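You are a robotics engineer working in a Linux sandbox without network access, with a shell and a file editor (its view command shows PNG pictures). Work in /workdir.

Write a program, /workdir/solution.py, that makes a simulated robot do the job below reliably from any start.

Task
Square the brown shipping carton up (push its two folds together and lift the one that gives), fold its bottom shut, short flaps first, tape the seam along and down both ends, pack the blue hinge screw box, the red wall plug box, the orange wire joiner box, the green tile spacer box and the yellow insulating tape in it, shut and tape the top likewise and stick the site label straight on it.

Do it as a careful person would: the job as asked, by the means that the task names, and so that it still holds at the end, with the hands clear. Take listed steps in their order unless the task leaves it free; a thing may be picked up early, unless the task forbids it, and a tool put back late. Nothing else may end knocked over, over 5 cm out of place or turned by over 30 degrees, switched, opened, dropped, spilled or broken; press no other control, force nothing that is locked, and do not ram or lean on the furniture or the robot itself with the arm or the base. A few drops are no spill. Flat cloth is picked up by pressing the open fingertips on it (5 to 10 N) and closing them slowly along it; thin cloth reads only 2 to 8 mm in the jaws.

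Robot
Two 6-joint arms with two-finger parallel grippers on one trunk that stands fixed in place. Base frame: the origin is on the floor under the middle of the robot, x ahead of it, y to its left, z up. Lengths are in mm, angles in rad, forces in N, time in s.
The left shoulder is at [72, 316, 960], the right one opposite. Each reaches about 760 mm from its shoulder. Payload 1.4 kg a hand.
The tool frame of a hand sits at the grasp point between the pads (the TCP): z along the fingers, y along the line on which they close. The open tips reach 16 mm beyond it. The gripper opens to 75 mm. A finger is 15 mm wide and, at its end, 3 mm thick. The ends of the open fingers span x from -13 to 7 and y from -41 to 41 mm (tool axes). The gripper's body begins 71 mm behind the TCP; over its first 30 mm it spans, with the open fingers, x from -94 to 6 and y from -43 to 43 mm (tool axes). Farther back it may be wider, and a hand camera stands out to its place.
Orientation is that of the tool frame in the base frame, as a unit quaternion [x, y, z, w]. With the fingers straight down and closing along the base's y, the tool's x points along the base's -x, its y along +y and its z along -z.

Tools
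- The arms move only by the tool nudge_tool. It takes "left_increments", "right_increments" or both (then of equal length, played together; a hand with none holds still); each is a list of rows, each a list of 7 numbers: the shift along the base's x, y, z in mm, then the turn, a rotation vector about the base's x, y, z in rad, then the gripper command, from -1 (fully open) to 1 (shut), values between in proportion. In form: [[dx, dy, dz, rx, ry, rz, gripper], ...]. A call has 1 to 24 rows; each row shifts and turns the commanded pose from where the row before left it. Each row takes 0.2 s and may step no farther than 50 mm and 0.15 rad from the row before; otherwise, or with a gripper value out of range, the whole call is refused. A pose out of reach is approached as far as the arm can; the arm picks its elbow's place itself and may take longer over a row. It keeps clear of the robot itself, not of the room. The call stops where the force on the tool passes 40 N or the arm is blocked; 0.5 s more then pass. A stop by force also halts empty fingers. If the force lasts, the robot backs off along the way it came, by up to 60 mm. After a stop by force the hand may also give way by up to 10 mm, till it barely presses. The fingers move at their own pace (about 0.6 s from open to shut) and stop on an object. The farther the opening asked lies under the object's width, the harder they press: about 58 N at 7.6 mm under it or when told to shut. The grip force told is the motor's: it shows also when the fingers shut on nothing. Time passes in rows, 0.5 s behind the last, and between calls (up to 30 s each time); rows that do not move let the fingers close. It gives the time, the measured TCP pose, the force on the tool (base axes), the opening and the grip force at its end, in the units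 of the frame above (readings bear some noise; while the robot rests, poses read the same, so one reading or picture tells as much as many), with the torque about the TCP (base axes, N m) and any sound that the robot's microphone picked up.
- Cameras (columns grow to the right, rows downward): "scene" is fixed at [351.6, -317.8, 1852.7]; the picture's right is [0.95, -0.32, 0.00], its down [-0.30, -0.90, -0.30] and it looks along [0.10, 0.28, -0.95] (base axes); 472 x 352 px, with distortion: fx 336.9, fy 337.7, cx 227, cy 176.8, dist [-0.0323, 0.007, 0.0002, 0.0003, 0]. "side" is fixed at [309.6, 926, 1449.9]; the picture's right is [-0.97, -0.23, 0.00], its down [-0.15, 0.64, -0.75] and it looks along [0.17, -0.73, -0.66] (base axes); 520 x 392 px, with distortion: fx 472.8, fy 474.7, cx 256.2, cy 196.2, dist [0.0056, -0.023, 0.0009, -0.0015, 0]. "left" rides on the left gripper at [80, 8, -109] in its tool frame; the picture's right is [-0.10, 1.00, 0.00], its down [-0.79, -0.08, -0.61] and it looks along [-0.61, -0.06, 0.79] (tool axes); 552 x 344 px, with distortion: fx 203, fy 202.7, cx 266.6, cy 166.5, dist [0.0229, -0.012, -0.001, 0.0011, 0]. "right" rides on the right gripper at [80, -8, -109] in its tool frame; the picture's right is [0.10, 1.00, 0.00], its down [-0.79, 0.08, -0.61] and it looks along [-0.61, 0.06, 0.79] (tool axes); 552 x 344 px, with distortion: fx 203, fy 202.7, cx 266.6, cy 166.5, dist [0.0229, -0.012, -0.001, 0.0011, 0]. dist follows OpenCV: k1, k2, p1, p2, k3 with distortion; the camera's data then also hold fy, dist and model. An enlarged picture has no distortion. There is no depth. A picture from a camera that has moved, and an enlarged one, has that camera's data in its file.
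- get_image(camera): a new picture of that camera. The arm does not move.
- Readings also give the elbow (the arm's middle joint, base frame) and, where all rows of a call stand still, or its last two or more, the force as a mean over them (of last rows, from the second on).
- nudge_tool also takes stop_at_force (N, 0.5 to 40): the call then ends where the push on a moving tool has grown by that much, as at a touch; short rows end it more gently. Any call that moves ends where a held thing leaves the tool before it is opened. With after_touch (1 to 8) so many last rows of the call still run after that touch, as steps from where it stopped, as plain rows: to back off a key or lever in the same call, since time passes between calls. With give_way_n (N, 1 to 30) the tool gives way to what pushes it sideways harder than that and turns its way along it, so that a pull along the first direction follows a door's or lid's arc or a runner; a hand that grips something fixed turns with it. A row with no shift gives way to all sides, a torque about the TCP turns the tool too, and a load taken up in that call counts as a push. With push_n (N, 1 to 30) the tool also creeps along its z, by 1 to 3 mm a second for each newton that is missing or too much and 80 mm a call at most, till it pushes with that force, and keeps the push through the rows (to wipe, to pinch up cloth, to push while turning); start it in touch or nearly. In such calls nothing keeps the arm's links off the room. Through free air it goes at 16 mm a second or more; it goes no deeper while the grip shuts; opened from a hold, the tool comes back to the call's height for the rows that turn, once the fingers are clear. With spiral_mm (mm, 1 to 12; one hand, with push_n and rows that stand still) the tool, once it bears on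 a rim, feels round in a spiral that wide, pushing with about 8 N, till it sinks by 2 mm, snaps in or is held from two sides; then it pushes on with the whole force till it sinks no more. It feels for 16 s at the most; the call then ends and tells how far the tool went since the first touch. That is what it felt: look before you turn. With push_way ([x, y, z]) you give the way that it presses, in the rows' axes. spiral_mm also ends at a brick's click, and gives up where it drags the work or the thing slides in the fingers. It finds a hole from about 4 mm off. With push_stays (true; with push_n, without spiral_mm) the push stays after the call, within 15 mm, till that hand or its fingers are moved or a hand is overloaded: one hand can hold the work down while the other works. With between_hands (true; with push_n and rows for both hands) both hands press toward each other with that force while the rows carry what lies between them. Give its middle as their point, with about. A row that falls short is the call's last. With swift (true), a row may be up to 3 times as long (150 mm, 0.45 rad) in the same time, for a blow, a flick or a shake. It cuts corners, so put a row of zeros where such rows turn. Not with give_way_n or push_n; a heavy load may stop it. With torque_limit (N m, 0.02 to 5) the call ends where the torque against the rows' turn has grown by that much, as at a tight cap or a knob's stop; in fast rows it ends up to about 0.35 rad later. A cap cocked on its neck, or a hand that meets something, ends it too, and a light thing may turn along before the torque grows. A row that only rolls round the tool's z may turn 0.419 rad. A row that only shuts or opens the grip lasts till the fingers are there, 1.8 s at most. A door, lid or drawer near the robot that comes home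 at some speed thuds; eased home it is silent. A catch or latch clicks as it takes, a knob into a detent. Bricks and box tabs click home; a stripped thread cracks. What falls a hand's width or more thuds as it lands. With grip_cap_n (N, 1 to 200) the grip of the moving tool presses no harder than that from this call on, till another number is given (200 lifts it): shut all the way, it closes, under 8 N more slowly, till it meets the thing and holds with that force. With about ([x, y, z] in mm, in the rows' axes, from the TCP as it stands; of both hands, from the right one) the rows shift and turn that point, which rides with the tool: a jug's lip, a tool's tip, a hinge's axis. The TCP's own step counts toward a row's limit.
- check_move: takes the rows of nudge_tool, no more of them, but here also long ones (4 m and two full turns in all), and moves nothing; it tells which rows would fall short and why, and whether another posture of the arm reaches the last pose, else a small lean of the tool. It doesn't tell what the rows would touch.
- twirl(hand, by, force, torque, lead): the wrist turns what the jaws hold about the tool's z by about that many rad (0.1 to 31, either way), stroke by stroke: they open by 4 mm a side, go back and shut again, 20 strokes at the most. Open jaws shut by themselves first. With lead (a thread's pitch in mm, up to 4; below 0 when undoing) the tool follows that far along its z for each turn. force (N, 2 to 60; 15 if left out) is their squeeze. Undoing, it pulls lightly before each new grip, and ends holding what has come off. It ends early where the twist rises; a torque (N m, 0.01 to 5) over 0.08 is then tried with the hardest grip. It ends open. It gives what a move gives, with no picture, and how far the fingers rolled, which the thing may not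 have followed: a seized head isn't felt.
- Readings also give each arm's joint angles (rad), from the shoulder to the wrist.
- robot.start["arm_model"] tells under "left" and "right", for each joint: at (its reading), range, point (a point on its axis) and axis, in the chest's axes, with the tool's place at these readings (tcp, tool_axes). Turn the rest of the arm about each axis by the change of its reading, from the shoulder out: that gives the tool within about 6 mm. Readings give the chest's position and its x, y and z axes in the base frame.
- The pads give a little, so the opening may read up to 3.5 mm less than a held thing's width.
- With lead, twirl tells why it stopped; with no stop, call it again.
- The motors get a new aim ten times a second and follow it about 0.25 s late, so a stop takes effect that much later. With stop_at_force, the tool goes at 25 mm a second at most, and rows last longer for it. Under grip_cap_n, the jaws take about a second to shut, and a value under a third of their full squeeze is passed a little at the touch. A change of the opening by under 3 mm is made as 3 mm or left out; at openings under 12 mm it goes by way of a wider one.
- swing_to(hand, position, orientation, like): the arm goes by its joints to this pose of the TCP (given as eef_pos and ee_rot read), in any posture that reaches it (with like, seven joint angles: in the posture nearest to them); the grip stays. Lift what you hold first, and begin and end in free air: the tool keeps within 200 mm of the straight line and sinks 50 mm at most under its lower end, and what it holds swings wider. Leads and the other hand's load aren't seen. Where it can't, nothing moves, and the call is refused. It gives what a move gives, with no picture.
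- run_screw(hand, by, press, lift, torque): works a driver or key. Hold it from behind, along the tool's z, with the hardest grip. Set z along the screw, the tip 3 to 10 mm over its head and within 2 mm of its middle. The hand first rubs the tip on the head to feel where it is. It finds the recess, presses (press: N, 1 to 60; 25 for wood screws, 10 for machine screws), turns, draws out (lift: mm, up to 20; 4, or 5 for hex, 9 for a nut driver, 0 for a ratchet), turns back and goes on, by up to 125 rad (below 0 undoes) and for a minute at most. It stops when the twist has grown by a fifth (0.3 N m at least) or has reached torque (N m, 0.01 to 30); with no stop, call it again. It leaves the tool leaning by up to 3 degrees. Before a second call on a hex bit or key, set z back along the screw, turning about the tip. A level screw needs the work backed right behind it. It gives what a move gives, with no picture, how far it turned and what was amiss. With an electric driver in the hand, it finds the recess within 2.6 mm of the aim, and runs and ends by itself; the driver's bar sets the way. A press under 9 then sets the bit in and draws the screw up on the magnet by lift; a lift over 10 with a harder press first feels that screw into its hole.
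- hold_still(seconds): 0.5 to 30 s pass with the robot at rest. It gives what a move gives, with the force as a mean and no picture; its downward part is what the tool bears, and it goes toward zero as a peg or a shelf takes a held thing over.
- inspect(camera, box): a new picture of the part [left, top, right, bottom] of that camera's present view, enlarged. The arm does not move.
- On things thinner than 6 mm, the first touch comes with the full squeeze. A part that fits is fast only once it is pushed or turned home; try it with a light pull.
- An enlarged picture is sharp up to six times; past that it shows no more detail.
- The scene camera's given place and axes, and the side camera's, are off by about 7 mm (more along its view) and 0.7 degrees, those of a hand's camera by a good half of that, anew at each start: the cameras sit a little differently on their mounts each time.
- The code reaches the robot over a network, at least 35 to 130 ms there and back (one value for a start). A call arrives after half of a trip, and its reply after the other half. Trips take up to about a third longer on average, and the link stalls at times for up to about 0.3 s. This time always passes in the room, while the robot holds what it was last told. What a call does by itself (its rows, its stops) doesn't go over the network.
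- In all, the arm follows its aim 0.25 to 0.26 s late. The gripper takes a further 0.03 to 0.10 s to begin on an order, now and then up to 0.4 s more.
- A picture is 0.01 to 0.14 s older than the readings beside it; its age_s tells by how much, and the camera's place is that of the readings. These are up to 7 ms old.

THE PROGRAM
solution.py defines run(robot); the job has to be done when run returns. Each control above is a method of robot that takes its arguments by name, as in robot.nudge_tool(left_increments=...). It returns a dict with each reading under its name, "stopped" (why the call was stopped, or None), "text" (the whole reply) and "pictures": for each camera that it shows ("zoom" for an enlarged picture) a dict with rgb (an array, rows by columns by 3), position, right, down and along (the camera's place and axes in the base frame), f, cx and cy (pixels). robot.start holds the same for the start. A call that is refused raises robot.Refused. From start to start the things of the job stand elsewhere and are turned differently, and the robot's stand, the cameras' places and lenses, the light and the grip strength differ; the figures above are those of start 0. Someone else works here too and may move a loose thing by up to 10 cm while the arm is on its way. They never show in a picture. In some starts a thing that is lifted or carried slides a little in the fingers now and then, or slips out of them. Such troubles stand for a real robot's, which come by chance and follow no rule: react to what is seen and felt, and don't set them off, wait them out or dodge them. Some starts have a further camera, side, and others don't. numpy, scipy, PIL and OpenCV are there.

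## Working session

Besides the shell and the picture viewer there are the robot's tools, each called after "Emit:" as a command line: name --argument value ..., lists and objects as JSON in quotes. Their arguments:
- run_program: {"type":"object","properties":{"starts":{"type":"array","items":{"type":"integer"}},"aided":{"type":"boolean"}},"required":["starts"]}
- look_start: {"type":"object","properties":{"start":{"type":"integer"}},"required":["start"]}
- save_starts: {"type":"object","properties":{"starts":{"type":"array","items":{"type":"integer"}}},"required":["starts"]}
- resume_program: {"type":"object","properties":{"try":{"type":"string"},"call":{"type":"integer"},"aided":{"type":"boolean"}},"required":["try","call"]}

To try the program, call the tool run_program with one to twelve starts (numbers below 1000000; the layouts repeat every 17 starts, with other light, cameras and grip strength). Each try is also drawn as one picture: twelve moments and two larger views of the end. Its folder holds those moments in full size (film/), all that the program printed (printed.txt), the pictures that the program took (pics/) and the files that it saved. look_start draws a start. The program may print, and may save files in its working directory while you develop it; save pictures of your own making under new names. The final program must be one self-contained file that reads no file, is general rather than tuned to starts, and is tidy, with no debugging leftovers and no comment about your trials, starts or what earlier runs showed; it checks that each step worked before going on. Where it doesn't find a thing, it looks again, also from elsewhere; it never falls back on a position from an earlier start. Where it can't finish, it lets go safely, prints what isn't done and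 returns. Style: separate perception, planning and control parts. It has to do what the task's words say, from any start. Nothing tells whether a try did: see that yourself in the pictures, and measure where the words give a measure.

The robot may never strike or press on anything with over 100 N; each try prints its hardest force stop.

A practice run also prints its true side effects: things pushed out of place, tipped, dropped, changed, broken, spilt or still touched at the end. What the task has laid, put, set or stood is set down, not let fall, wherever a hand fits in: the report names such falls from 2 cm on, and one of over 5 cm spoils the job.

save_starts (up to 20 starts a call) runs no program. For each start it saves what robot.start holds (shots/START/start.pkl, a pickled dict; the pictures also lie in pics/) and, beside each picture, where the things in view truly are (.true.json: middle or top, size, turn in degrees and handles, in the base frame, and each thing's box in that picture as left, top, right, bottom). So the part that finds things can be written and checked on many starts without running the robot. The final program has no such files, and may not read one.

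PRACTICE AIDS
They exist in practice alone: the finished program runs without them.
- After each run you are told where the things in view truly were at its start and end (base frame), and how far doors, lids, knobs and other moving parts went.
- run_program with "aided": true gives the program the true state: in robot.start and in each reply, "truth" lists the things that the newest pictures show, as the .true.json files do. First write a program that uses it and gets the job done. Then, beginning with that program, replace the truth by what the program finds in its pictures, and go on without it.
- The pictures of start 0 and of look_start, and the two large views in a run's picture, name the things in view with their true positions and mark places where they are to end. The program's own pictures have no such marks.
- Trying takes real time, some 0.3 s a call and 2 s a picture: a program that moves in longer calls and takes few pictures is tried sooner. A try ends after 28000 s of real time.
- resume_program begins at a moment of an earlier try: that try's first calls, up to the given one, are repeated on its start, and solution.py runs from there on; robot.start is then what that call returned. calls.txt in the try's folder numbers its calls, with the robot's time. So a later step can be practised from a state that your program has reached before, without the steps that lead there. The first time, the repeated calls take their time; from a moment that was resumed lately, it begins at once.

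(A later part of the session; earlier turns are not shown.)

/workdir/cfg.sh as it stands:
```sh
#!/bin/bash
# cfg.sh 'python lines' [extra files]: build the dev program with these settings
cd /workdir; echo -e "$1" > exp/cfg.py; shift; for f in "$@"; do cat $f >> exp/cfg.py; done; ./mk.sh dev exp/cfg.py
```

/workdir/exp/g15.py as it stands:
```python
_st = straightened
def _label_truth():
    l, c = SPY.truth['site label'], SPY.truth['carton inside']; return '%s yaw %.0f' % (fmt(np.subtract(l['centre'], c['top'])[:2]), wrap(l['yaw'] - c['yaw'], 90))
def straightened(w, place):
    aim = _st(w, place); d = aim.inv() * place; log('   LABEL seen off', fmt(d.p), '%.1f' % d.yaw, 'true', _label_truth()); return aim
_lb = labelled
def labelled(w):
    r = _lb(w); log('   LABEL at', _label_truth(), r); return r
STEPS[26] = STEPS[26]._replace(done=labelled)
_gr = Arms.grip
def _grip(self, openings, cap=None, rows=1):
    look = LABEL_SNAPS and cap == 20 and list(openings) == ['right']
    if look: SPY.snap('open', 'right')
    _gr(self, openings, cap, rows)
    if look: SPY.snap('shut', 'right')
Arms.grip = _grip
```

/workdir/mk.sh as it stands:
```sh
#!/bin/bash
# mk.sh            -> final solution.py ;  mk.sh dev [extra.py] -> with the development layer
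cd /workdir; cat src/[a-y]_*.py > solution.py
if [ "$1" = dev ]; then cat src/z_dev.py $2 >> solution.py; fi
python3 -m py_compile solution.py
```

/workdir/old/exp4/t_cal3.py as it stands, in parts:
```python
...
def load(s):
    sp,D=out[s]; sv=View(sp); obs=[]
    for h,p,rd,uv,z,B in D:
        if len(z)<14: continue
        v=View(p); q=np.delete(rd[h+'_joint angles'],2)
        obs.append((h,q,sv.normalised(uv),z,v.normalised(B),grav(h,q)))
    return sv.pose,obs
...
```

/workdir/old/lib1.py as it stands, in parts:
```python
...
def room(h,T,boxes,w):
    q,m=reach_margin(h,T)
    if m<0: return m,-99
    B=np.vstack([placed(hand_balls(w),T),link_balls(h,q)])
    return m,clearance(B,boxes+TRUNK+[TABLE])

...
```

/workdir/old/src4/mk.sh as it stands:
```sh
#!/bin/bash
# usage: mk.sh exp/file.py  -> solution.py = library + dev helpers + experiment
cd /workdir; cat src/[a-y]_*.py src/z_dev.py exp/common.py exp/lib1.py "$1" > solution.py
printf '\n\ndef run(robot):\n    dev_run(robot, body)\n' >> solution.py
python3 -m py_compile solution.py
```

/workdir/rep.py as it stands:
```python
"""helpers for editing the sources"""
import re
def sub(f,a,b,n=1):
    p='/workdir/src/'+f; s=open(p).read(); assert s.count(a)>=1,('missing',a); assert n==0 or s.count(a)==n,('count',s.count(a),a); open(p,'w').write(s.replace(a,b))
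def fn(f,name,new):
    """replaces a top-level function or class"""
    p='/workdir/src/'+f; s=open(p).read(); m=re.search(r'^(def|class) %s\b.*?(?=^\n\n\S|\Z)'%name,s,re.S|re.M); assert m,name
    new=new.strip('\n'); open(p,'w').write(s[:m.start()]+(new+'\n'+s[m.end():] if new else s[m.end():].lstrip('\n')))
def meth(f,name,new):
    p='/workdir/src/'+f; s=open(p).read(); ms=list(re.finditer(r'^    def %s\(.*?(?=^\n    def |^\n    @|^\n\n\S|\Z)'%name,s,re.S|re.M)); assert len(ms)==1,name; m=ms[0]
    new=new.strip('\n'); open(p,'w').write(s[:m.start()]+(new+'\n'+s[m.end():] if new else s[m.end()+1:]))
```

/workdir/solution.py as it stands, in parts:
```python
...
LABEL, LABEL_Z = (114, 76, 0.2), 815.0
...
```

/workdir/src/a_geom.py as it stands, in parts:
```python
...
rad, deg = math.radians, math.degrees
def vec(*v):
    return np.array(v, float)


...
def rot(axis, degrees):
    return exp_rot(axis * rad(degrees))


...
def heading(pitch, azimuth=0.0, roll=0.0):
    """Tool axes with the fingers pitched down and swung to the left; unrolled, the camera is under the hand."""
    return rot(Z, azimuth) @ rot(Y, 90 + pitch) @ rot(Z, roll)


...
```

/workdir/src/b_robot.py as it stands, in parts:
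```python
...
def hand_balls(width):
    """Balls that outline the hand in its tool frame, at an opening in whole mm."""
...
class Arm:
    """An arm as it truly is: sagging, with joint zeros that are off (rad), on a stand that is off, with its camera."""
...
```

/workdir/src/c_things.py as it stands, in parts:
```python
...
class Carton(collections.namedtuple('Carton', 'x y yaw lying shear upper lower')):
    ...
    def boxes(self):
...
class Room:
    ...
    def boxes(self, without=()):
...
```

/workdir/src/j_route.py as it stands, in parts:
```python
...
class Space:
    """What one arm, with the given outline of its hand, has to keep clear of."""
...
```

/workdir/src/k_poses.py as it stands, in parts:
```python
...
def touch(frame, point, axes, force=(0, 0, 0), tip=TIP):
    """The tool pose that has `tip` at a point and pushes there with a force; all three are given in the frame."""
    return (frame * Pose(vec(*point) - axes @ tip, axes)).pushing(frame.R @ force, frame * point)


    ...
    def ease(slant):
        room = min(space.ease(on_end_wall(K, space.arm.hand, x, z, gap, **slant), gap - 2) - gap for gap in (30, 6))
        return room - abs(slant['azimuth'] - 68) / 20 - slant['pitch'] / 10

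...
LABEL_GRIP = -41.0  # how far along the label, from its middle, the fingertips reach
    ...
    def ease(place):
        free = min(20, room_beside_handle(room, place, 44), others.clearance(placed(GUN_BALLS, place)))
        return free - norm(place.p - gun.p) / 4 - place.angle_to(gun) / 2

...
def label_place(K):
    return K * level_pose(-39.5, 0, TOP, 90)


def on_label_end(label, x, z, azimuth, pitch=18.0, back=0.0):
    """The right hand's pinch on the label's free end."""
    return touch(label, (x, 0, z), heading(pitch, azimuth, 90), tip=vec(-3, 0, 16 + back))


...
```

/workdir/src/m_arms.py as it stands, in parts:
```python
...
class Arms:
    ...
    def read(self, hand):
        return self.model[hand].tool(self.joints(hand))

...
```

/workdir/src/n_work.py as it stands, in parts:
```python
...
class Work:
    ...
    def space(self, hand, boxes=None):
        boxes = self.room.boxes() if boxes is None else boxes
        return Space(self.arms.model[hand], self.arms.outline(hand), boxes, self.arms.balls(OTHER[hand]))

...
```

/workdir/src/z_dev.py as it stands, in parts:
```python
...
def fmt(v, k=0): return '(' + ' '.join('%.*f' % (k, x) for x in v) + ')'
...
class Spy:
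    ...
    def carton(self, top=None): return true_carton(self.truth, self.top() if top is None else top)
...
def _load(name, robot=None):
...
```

View /workdir/v/a.png

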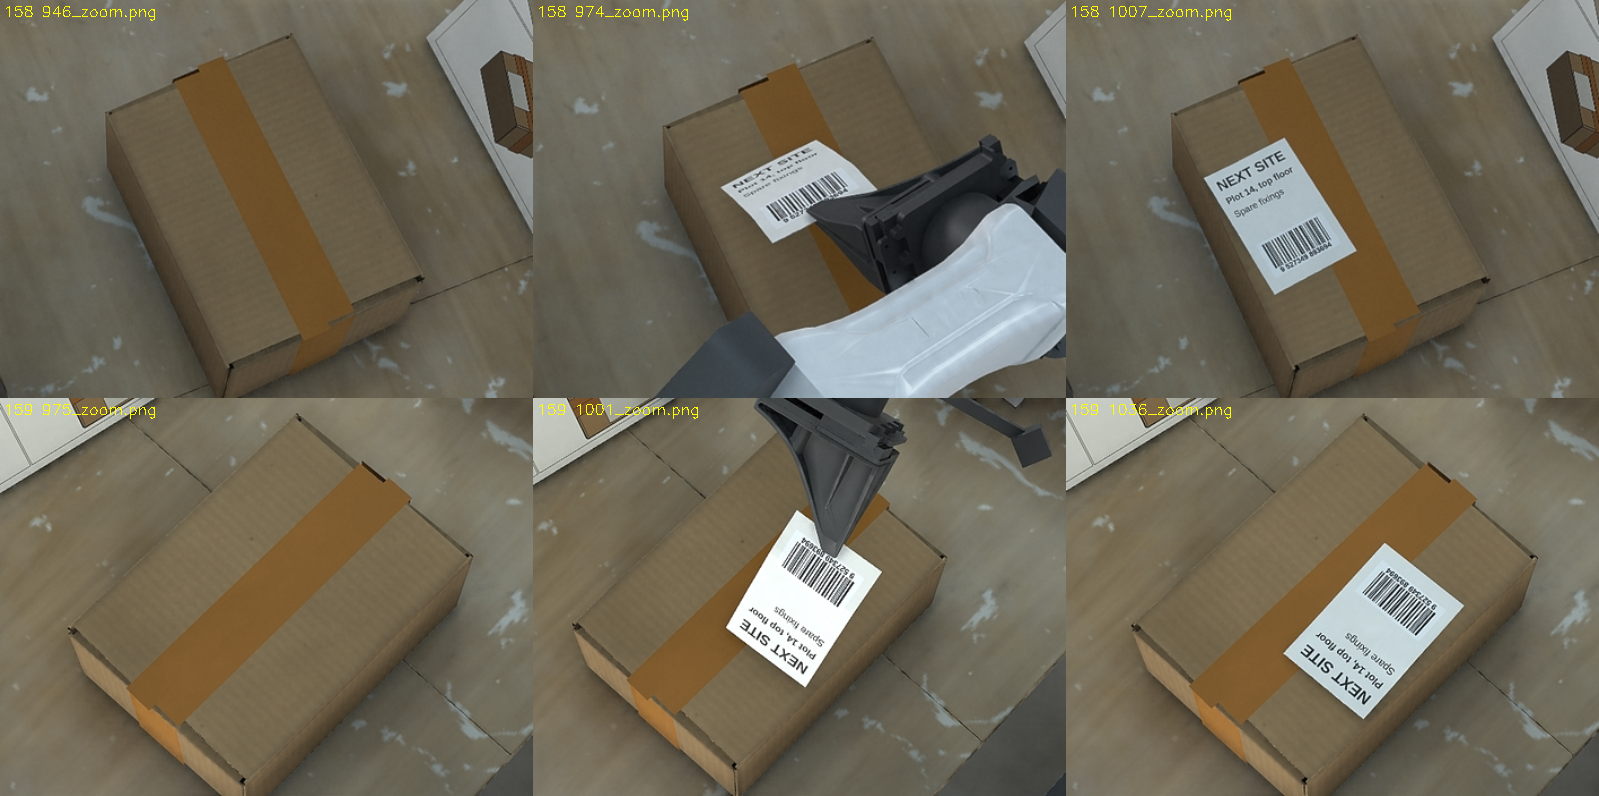

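```bash
cd /workdir && export OMP_NUM_THREADS=1 && grep -n "^def heading" -A8 src/*.py; grep -n "^def touch" -A8 src/*.py; grep -n "def ease" -A14 src/j_route.py; grep -n "label_hold\|label_approach\|on_label_end" src/*.py | cut -c1-170; cat > exp/lab6.py <<'EOF'
exec(open('/workdir/exp/offline.py').read())
R=pickle.load(open('/workdir/exp/lab2.pkl','rb'))
# tilt of the label's cross axis and turn of its long axis that the present pinch gives
for az,p in ((0,18),(10,18),(10,30),(10,35),(20,30),(20,35),(-10,30)):
    B=heading(p,az,90)@heading(0,az,90).T
    m=(abs(R[:,5]-az)<4)&(abs(R[:,6]-p)<2.5)
    print(az,p,'cross tilt %.1f'%deg(math.asin(B[2,1])),'long yaw %.1f'%deg(math.atan2(B[1,0],B[0,0])),'cross yaw %.1f'%deg(math.atan2(-B[0,1],B[1,1])),'need',R[m,0],'far',R[m,3])
EOF
python3 exp/lab6.py; sed -n 1,40p dry.py | cut -c1-170
```

```text
src/a_geom.py:129:def heading(pitch, azimuth=0.0, roll=0.0):
src/a_geom.py-130-    """Tool axes with the fingers pitched down and swung to the left; unrolled, the camera is under the hand."""
src/a_geom.py-131-    return rot(Z, azimuth) @ rot(Y, 90 + pitch) @ rot(Z, roll)
src/a_geom.py-132-
src/a_geom.py-133-
src/a_geom.py-134-def corners(size):
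src/a_geom.py-135-    return np.array(list(itertools.product((-0.5, 0.5), repeat=3))) * size
src/a_geom.py-136-
src/a_geom.py-137-
src/k_poses.py:16:def touch(frame, point, axes, force=(0, 0, 0), tip=TIP):
src/k_poses.py-17-    """The tool pose that has `tip` at a point and pushes there with a force; all three are given in the frame."""
src/k_poses.py-18-    return (frame * Pose(vec(*point) - axes @ tip, axes)).pushing(frame.R @ force, frame * point)
src/k_poses.py-19-
src/k_poses.py-20-
src/k_poses.py-21-def flap_axes(flap, angle):
src/k_poses.py-22-    """A flap's direction from its crease, and the normal of its outer face."""
src/k_poses.py-23-    return cos(angle) * Z + sin(angle) * INWARD[flap], sin(angle) * Z - cos(angle) * INWARD[flap]
src/k_poses.py-24-
41:    def ease(self, pose, enough):
42-        """The clearance at a tool pose, up to `enough`, less a penalty where a joint is near its end."""
43-        q = self.arm.joints(pose)
44-        strain = max(0.0, 0.1 - joint_margin(q))
45-        return -100 * strain - 50 if strain > 0.1 else min(self.clearance(q), enough) - 100 * strain
46-
47-    def route(self, start, goal, wanted=25.0):
48-        """Joint waypoints from start to goal; near a tight end the route only has to gain room."""
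49-        ends = [(q, self.clearance(q)) for q in (start, goal)]
50-        rng = np.random.default_rng(1)
51-
52-        def length(a, b):
53-            return norm((a - b) * LEVER)
54-
55-        def reach(a, b):
src/k_poses.py:339:def on_label_end(label, x, z, azimuth, pitch=18.0, back=0.0):
src/k_poses.py:344:def label_approach(space, feeder, place):
src/k_poses.py:348:        poses = [on_label_end(feeder, LABEL_GRIP, z, azimuth, pitch, back) for z, back in ((0, 35), (0, 0), (110, 0))]
src/k_poses.py:349:        poses += [on_label_end(place, x, z, azimuth, pitch) for x, z in ((-25, 102), (-40, 9), (-120, 40))]
src/n_work.py:22:        self.label_hold = None  # the azimuth and the pitch of the hand, while it has the label
src/p_steps.py:722:    pitch, azimuth = label_approach(w.space('right', w.room.boxes(without=('feeder', 'carton'))), feeder, place)
src/p_steps.py:724:    before = on_label_end(feeder, LABEL_GRIP + 3 * w.attempt, 0, azimuth, pitch, 35)
src/p_steps.py:731:            w.label_hold = azimuth, pitch
src/p_steps.py:757:    arms, (azimuth, pitch) = w.arms, w.label_hold
src/p_steps.py:759:    over = on_label_end(place, LABEL_GRIP + 15, 102, azimuth, pitch)
src/p_steps.py:763:    over = on_label_end(aim, LABEL_GRIP + 15, 102, azimuth, pitch)
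src/p_steps.py:768:    arms.go('right', [on_label_end(aim, LABEL_GRIP + x, z, azimuth, pitch) for x, z in ((15, 55), (7, 38), (2, 20), (0, 9))], step=8)
src/p_steps.py:772:    w.label_hold, w.label_half_on = None, True
src/p_steps.py:774:    arms.go('right', [on_label_end(aim, x, z, azimuth, pitch) for x, z in ((-55, 14), (-100, 14), (-120, 40))], step=6, loose=True)
src/p_steps.py:785:        if not w.label_hold:
src/p_steps.py:794:    if w.label_hold or w.label_half_on:
src/z_dev.py:173:    SPY.w = w; i = first; w.room.__dict__.setdefault('gun_zone', None); w.room.__dict__.setdefault('stopped_short', collections.Counter()); w.__dict__.se
0 18 cross tilt -0.0 long yaw -0.0 cross yaw 0.0 need [ 1.4  0.2  0.5 -0.2 -1.2  0.3] far [ 0.9  0.4 -1.  -1.  -2.1 -1.2]
10 18 cross tilt -3.1 long yaw -0.5 cross yaw 0.5 need [ 0.8  1.   1.   1.4  0.7  0.7  2.1  1.9  0.3 -0.3  1.3  0.3  0.3  1.4  2.3] far [ 0.1 -1.   1.3  0.1  1.1  0.   0.3 -0.   1.   0.9 -0.   0.6  0.4  2.1  0.1]
10 30 cross tilt -5.0 long yaw -1.5 cross yaw 1.3 need [4.9 4.3 3.5] far [4.1 2.1 3. ]
10 35 cross tilt -5.7 long yaw -2.1 cross yaw 1.8 need [9.7 3.5 7.3 6.5 3.4 7.3] far [8.7 4.2 4.6 4.5 2.8 3.3]
20 30 cross tilt -9.8 long yaw -2.8 cross yaw 2.5 need [3.  4.3 4.3 3.3] far [5.5 5.8 6.  5.5]
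20 35 cross tilt -11.3 long yaw -4.0 cross yaw 3.4 need [4.  2.3] far [7.4 6.8]
-10 30 cross tilt 5.0 long yaw 1.5 cross yaw -1.3 need [-2.2 -5.3 -3.  -5.5] far [-1.  -6.1 -3.1 -4.4]
#!/usr/bin/env python3
"""dry.py [layouts] [-v] [-s first last] [-e seed]: kinematic dry run of the whole job with perfect sight"""
import sys,glob,pickle,time,traceback
for f in sorted(glob.glob('/workdir/src/[a-y]_*.py')): exec(compile(open(f).read(),f,'exec'))
np.set_printoptions(precision=0,suppress=True,linewidth=200)
LAY=pickle.load(open('/workdir/old/lay.pkl','rb')); V='-v' in sys.argv
def opt(k,n): 
    if k not in sys.argv: return None
    i=sys.argv.index(k); v=sys.argv[i+1:i+1+n]; del sys.argv[i:i+1+n]; return v
RANGE=opt('-s',2); SEED=opt('-e',1); EXTRA=opt('-x',1); MODELS=opt('-m',1)
def get(L,word):
    for k,v in L.items():
        if word in k and v is not None and len(v): return np.array(v if np.ndim(v)==1 else v[0],float)
def furnish(room,n):
    L=LAY[n]; c=get(L,'carton'); room.carton=Carton(c[0],c[1],c[2]+90,True,FLAT,UP,UP)
    for g in GOODS: v=get(L,g.name); room.goods[g]=level_pose(v[0],v[1],TABLE_Z+g.size[2]/2,v[2])
    v=get(L,'gun'); v=vec(c[0]+24,c[1]-391,2) if v is None else v; room.gun=level_pose(v[0],v[1],GUN_Z,v[2])*Pose((-90,-17,0))
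    v=get(L,'label'); room.feeder=level_pose(v[0],v[1],LABEL_Z,v[2]+90)
    v=get(L,'board'); room.board=level_pose(v[0],v[1],TABLE_Z,v[2])
class Fake:
    def __init__(s):
        s.P={h:ideal_arm(h,PARKED)[2] for h in HANDS}; s.W={h:75 for h in HANDS}; s.t=0; s.n=0; s.start=s.reply(); s.notes=[]
        s.start['pictures']=pickle.load(open('/workdir/shots/8/start.pkl','rb'))['pictures']
    def reply(s):
        r=dict(stopped=None,text='',time_s=s.t)
        for h in HANDS:
            q=ideal_joints(h,s.P[h]); r[h+'_eef_pos']=s.P[h].p; r[h+'_ee_rot']=Rotation.from_matrix(s.P[h].R).as_quat(); r[h+'_joint angles']=np.insert(q,2,0); r[h+'_grip
        return r
    def check_move(s,**k): return dict(text='')
    def hold_still(s,seconds): s.t+=seconds; return s.reply()
    def nudge_tool(s,**k):
        s.n+=1
        for h in HANDS:
            for row in k.get(h+'_increments',[]):
                assert norm(row[:3])<=50 and norm(row[3:6])<=0.15,row
                s.P[h]=Pose(s.P[h].p+row[:3],exp_rot(row[3:6])@s.P[h].R); s.W[h]=(1-row[6])*37.5; n=len(k[h+'_increments'])
        s.t+=0.5+0.2*n; return s.reply()
def require(c,why):
    if not c and ('no free' in why or 'no way' in why): raise Trouble(why)
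FOUND={}
```

```bash
cd /workdir && export OMP_NUM_THREADS=1 && python3 - <<'EOF'
from rep import *
sub('k_poses.py','''    """The right hand's pinch on the label's free end."""
    return touch(label, (x, 0, z), heading(pitch, azimuth, 90), tip=vec(-3, 0, 16 + back))''','''    """The right hand's pinch on the label's free end; pitched about the label's cross axis, it does not twist the label."""
    return touch(label, (x, 0, z), rot(Y, pitch) @ heading(0, azimuth, 90), tip=vec(-3, 0, 16 + back))''')
EOF
grep -n "def space" -A6 src/n_work.py; sed -n 18,40p src/j_route.py; sed -n 40,200p dry.py | grep -n "EXTRA\|RANGE" | cut -c1-200
```

```text
25:    def space(self, hand, boxes=None):
26-        boxes = self.room.boxes() if boxes is None else boxes
27-        return Space(self.arms.model[hand], self.arms.outline(hand), boxes, self.arms.balls(OTHER[hand]))
28-
29-    def travel(self, hand, goal, boxes=None):
30-        """Takes a hand to a pose, or its arm to joint angles, round all that is in the way."""
31-        start, end = self.arms.joints(hand), self.arms.model[hand].joints(goal) if isinstance(goal, Pose) else goal
    def clearance(self, balls):
        d = np.abs((balls[:, :3] - self.p) @ self.R) - self.half
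        return float((np.sqrt((np.maximum(d, 0) ** 2).sum(-1)) + np.minimum(d.max(-1), 0) - balls[:, 3]).min())


def gap_between(a, b):
    return float((cdist(a[:, :3], b[:, :3]) - a[:, 3:] - b[:, 3]).min())


class Space:
    """What one arm, with the given outline of its hand, has to keep clear of."""

    def __init__(self, arm, outline, boxes, other_arm=None):
        self.arm, self.outline, self.boxes, self.other_arm = arm, outline, boxes, other_arm
        self.obstacles, self.trunk = Obstacles(list(boxes) + [TABLE]), Obstacles(TRUNK)

    def clearance(self, q):
        balls = self.arm.balls(q, self.outline)
        room = self.obstacles.clearance(balls)
        if self.trunk.clearance(balls) < room + 15:
            room = min(room, self.trunk.clearance(arm_balls(self.arm.hand, q, self.outline)))
        return room if self.other_arm is None else min(room, gap_between(balls, self.other_arm))

44:if EXTRA: exec(open(EXTRA[0]).read())
56:        if i==0 or RANGE and not int(RANGE[0])<=i<=int(RANGE[1]): continue
57:        if RANGE and i==int(RANGE[0]) and i>3: W.room.carton=Carton(*SITE,0,False,0,UP if i in(4,5,13,14,19,20) else FOLDED if i in(11,26) else (52,52,84,84),FOLDED if i>11 else UP)
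```

```bash
cd /workdir && export OMP_NUM_THREADS=1 && cat > exp/x_lab.py <<'EOF'
_la=label_approach; _new=on_label_end
def _old(label,x,z,azimuth,pitch=18.0,back=0.0): return touch(label,(x,0,z),heading(pitch,azimuth,90),tip=vec(-3,0,16+back))
def label_approach(space,feeder,place):
    global on_label_end
    out=[]
    for f in (_old,_new):
        on_label_end=f; p,a=_la(space,feeder,place)
        e1=min(space.ease(f(feeder,LABEL_GRIP,z,a,p,b),12) for z,b in ((0,35),(0,0),(110,0)))
        e2=min(space.ease(f(place,x,z,a,p),12) for x,z in ((-25,102),(-40,9),(-120,40)))
        e3=min(space.ease(f(place,x,z,a,18),12) for x,z in ((-25,102),(-40,9),(-120,40)))
        out.append('p%d a%+d ease %.0f %.0f (flat %.0f)'%(p,a,e1,e2,e3))
    print('   APPROACH',' -> '.join(out)); return p,a
EOF
./mk.sh && timeout 550 ./dry.py $(seq 0 16) -s 26 26 -m 0 -x exp/x_lab.py 2>&1 | cut -c1-150
```

```text
calls/robot s/cpu 0:0/0/0 1:0/0/0 2:0/0/0
```

```bash
cd /workdir && sed -n 84,120p dry.py | cut -c1-260
```

```text
ALL=collections.defaultdict(list); STAT=[]
for n in [int(a) for a in sys.argv[1:] if a.isdigit()] or range(17):
    f=Fake(); W=Work(f); furnish(W.room,n); W.carton_seen_at=0; NOTES=[]; t0=time.time()
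    if MODELS:
        M=pickle.load(open('/workdir/exp/models.pkl','rb')); m=M[(n+int(MODELS[0]))%len(M)]
        for h in HANDS: W.arms.model[h].__dict__.update(zeros=m[h][0],stand=Pose(*m[h][1]))
    if SEED:
        rng=np.random.default_rng(int(SEED[0])+n)
        for h in HANDS:
            e=rng.normal(size=15)*ARM_DOUBT; W.arms.model[h]=Arm(h,e[:6],e[6:9],e[9:12])
    for i,step in enumerate(STEPS):
        if i==0 or RANGE and not int(RANGE[0])<=i<=int(RANGE[1]): continue
        if RANGE and i==int(RANGE[0]) and i>3: W.room.carton=Carton(*SITE,0,False,0,UP if i in(4,5,13,14,19,20) else FOLDED if i in(11,26) else (52,52,84,84),FOLDED if i>11 else UP)
        CUR=next((g for g in GOODS if g.name in step.name),None)
        try:
            ACTED[0]=False
            for k in range(3):
                if step.done(W) or k and not CUR: break
                step.act(W); ACTED[0]=True
                if k: NOTES.append('second go')
        except Exception as e:
            NOTES.append('FAIL %s: %s'%(step.name,' '.join(traceback.format_exc().split())[-200:] if not isinstance(e,Trouble) else e)); 
            if not CUR: break
            W.arms.load['left']=None; W.room.goods.pop(CUR,None); W.room.packed[CUR]=slots(W.room,CUR)[0]
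        if i==1 and V: NOTES.append('flat at %s from %s'%(np.round(W.room.carton[:3]),LAY[n]['carton'] if 'carton' in LAY[n] else get(LAY[n],'carton')))
        ALL[n]+=['%d %s'%(i,x) for x in NOTES]; NOTES=[]
    ALL[n]+=NOTES
    STAT.append('%d:%d/%.0f/%.0f'%(n,f.n,f.t,time.time()-t0))
G=collections.defaultdict(list)
for n,notes in ALL.items():
    for x in dict.fromkeys(notes):
        m=re.match(r'(.*) (-?\d+)$',x); G[m.group(1) if m else x].append((n,int(m.group(2))) if m else (n,None))
for k,v in sorted(G.items(),key=lambda kv:int((re.match(r'\d+',kv[0]) or [99])[0])):
    print(k,'all %s'%min((b for a,b in v),key=lambda b:b or 0) if len({a for a,b in v})==len(ALL)>2 else ' '.join('L%d'%a+('' if b is None else ':%d'%b) for a,b in v))
print('calls/robot s/cpu',' '.join(STAT[:3]))
```

```bash
cd /workdir && export OMP_NUM_THREADS=1 && grep -n "def outline" -A5 src/m_arms.py; grep -n "^class Arm" -A8 src/b_robot.py src/g_calib.py | head -14; cat > exp/lab7.py <<'EOF'
exec(open('/workdir/exp/offline.py').read()); exec(open('/workdir/exp/x_lab.py').read())
seen=set()
for f in sorted(glob.glob('/workdir/runs/11[23]*/p*sight_label_right.pkl')):
    n=int(f.split('/')[-2].split('start')[1])%17
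    if n in seen: continue
    seen.add(n); d=_load(f); room=d['room']
    sp=Space(Arm('right'),hand_balls(30),room.boxes(without=('feeder','carton')))
    print('L%d'%n,fmt(room.feeder.p[:2]),'%.0f'%room.feeder.yaw,end=''); label_approach(sp,room.feeder,label_place(room.carton.pose))
EOF
python3 exp/lab7.py 2>&1 | tail -20 | cut -c1-170
```

```text
43:    def outline(self, hand):
44-        fingers = hand_balls(round(self.width(hand)))
45-        return np.vstack([fingers, self.load[hand].balls]) if self.load[hand] else fingers
46-
47-    def balls(self, hand):
48-        return self.model[hand].balls(self.joints(hand), self.outline(hand))
src/b_robot.py:93:class Arm:
src/b_robot.py-94-    """An arm as it truly is: sagging, with joint zeros that are off (rad), on a stand that is off, with its camera."""
src/b_robot.py-95-
src/b_robot.py-96-    def __init__(self, hand, zeros=0.0, stand_shift=0.0, stand_turn=0.0, mount=None):
src/b_robot.py-97-        self.hand, self.zeros, self.mount = hand, zeros, mount or MOUNT[hand]
src/b_robot.py-98-        turn = exp_rot(vec(-2 * SIDE[hand], -23, -4 * SIDE[hand]) / 1000 + stand_turn)
src/b_robot.py-99-        self.stand = Pose().turned(turn, arm_base(hand)).moved(vec(5, 0, -2) + stand_shift)
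src/b_robot.py-100-
src/b_robot.py-101-    def unread(self, q):
L12 (495 -395) 9   APPROACH p18 a+10 ease 12 12 (flat 12) -> p18 a+10 ease 12 12 (flat 12)
L13 (289 -517) 1   APPROACH p30 a+20 ease 12 12 (flat -75) -> p35 a+10 ease 12 12 (flat 12)
L14 (351 -529) -30   APPROACH p30 a+10 ease 12 12 (flat 12) -> p26 a+10 ease 12 12 (flat 12)
L15 (404 -554) -19   APPROACH p18 a+10 ease 12 12 (flat 12) -> p18 a+10 ease 12 12 (flat 12)
L16 (444 -466) -1   APPROACH p18 a+10 ease 12 12 (flat 12) -> p18 a+10 ease 12 12 (flat 12)
L0 (444 -416) 1   APPROACH p22 a+10 ease 12 12 (flat 12) -> p22 a+10 ease 12 12 (flat 12)
L1 (386 -463) 1   APPROACH p26 a-10 ease 12 12 (flat 12) -> p30 a+0 ease 12 12 (flat 12)
L2 (353 -532) 6   APPROACH p18 a+10 ease 12 12 (flat 12) -> p18 a+10 ease 12 12 (flat 12)
L3 (514 -557) -39   APPROACH p22 a+0 ease 12 12 (flat 12) -> p22 a+0 ease 12 12 (flat 12)
L4 (431 -445) 17   APPROACH p18 a+0 ease 12 12 (flat 12) -> p18 a+0 ease 12 12 (flat 12)
L5 (295 -515) 1   APPROACH p30 a+20 ease 12 12 (flat -73) -> p35 a+10 ease 12 12 (flat 12)
L6 (337 -501) -24   APPROACH p45 a+0 ease 12 12 (flat 12) -> p35 a+10 ease 11 12 (flat 9)
L7 (349 -522) -14   APPROACH p30 a+0 ease 11 12 (flat 12) -> p30 a+0 ease 11 12 (flat 12)
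L8 (394 -518) 1   APPROACH p22 a-10 ease 12 12 (flat 12) -> p22 a+10 ease 12 12 (flat 12)
L9 (450 -507) 11   APPROACH p18 a+0 ease 12 12 (flat 12) -> p18 a+0 ease 12 12 (flat 12)
L10 (370 -535) -26   APPROACH p26 a+10 ease 12 12 (flat 12) -> p26 a+10 ease 12 12 (flat 12)
L11 (337 -517) 1   APPROACH p26 a+20 ease 12 12 (flat -68) -> p35 a+10 ease 12 12 (flat 12)
```

```bash
cd /workdir
cat > exp/g16.py <<'EOF'
_lap = label_approach
def label_approach(space, feeder, place):
    r = _lap(space, feeder, place); log('   LABEL pitch, azimuth', r); return r
EOF
./cfg.sh "INJECT=lambda w: False\nLABEL_SNAPS=False\nDROP=False" exp/g13.py exp/g15.py exp/g16.py && python3 -c "import ast;ast.parse(open('solution.py').read())" && grep -c "rot(Y, pitch) @ heading" solution.py
```

```text
1
```

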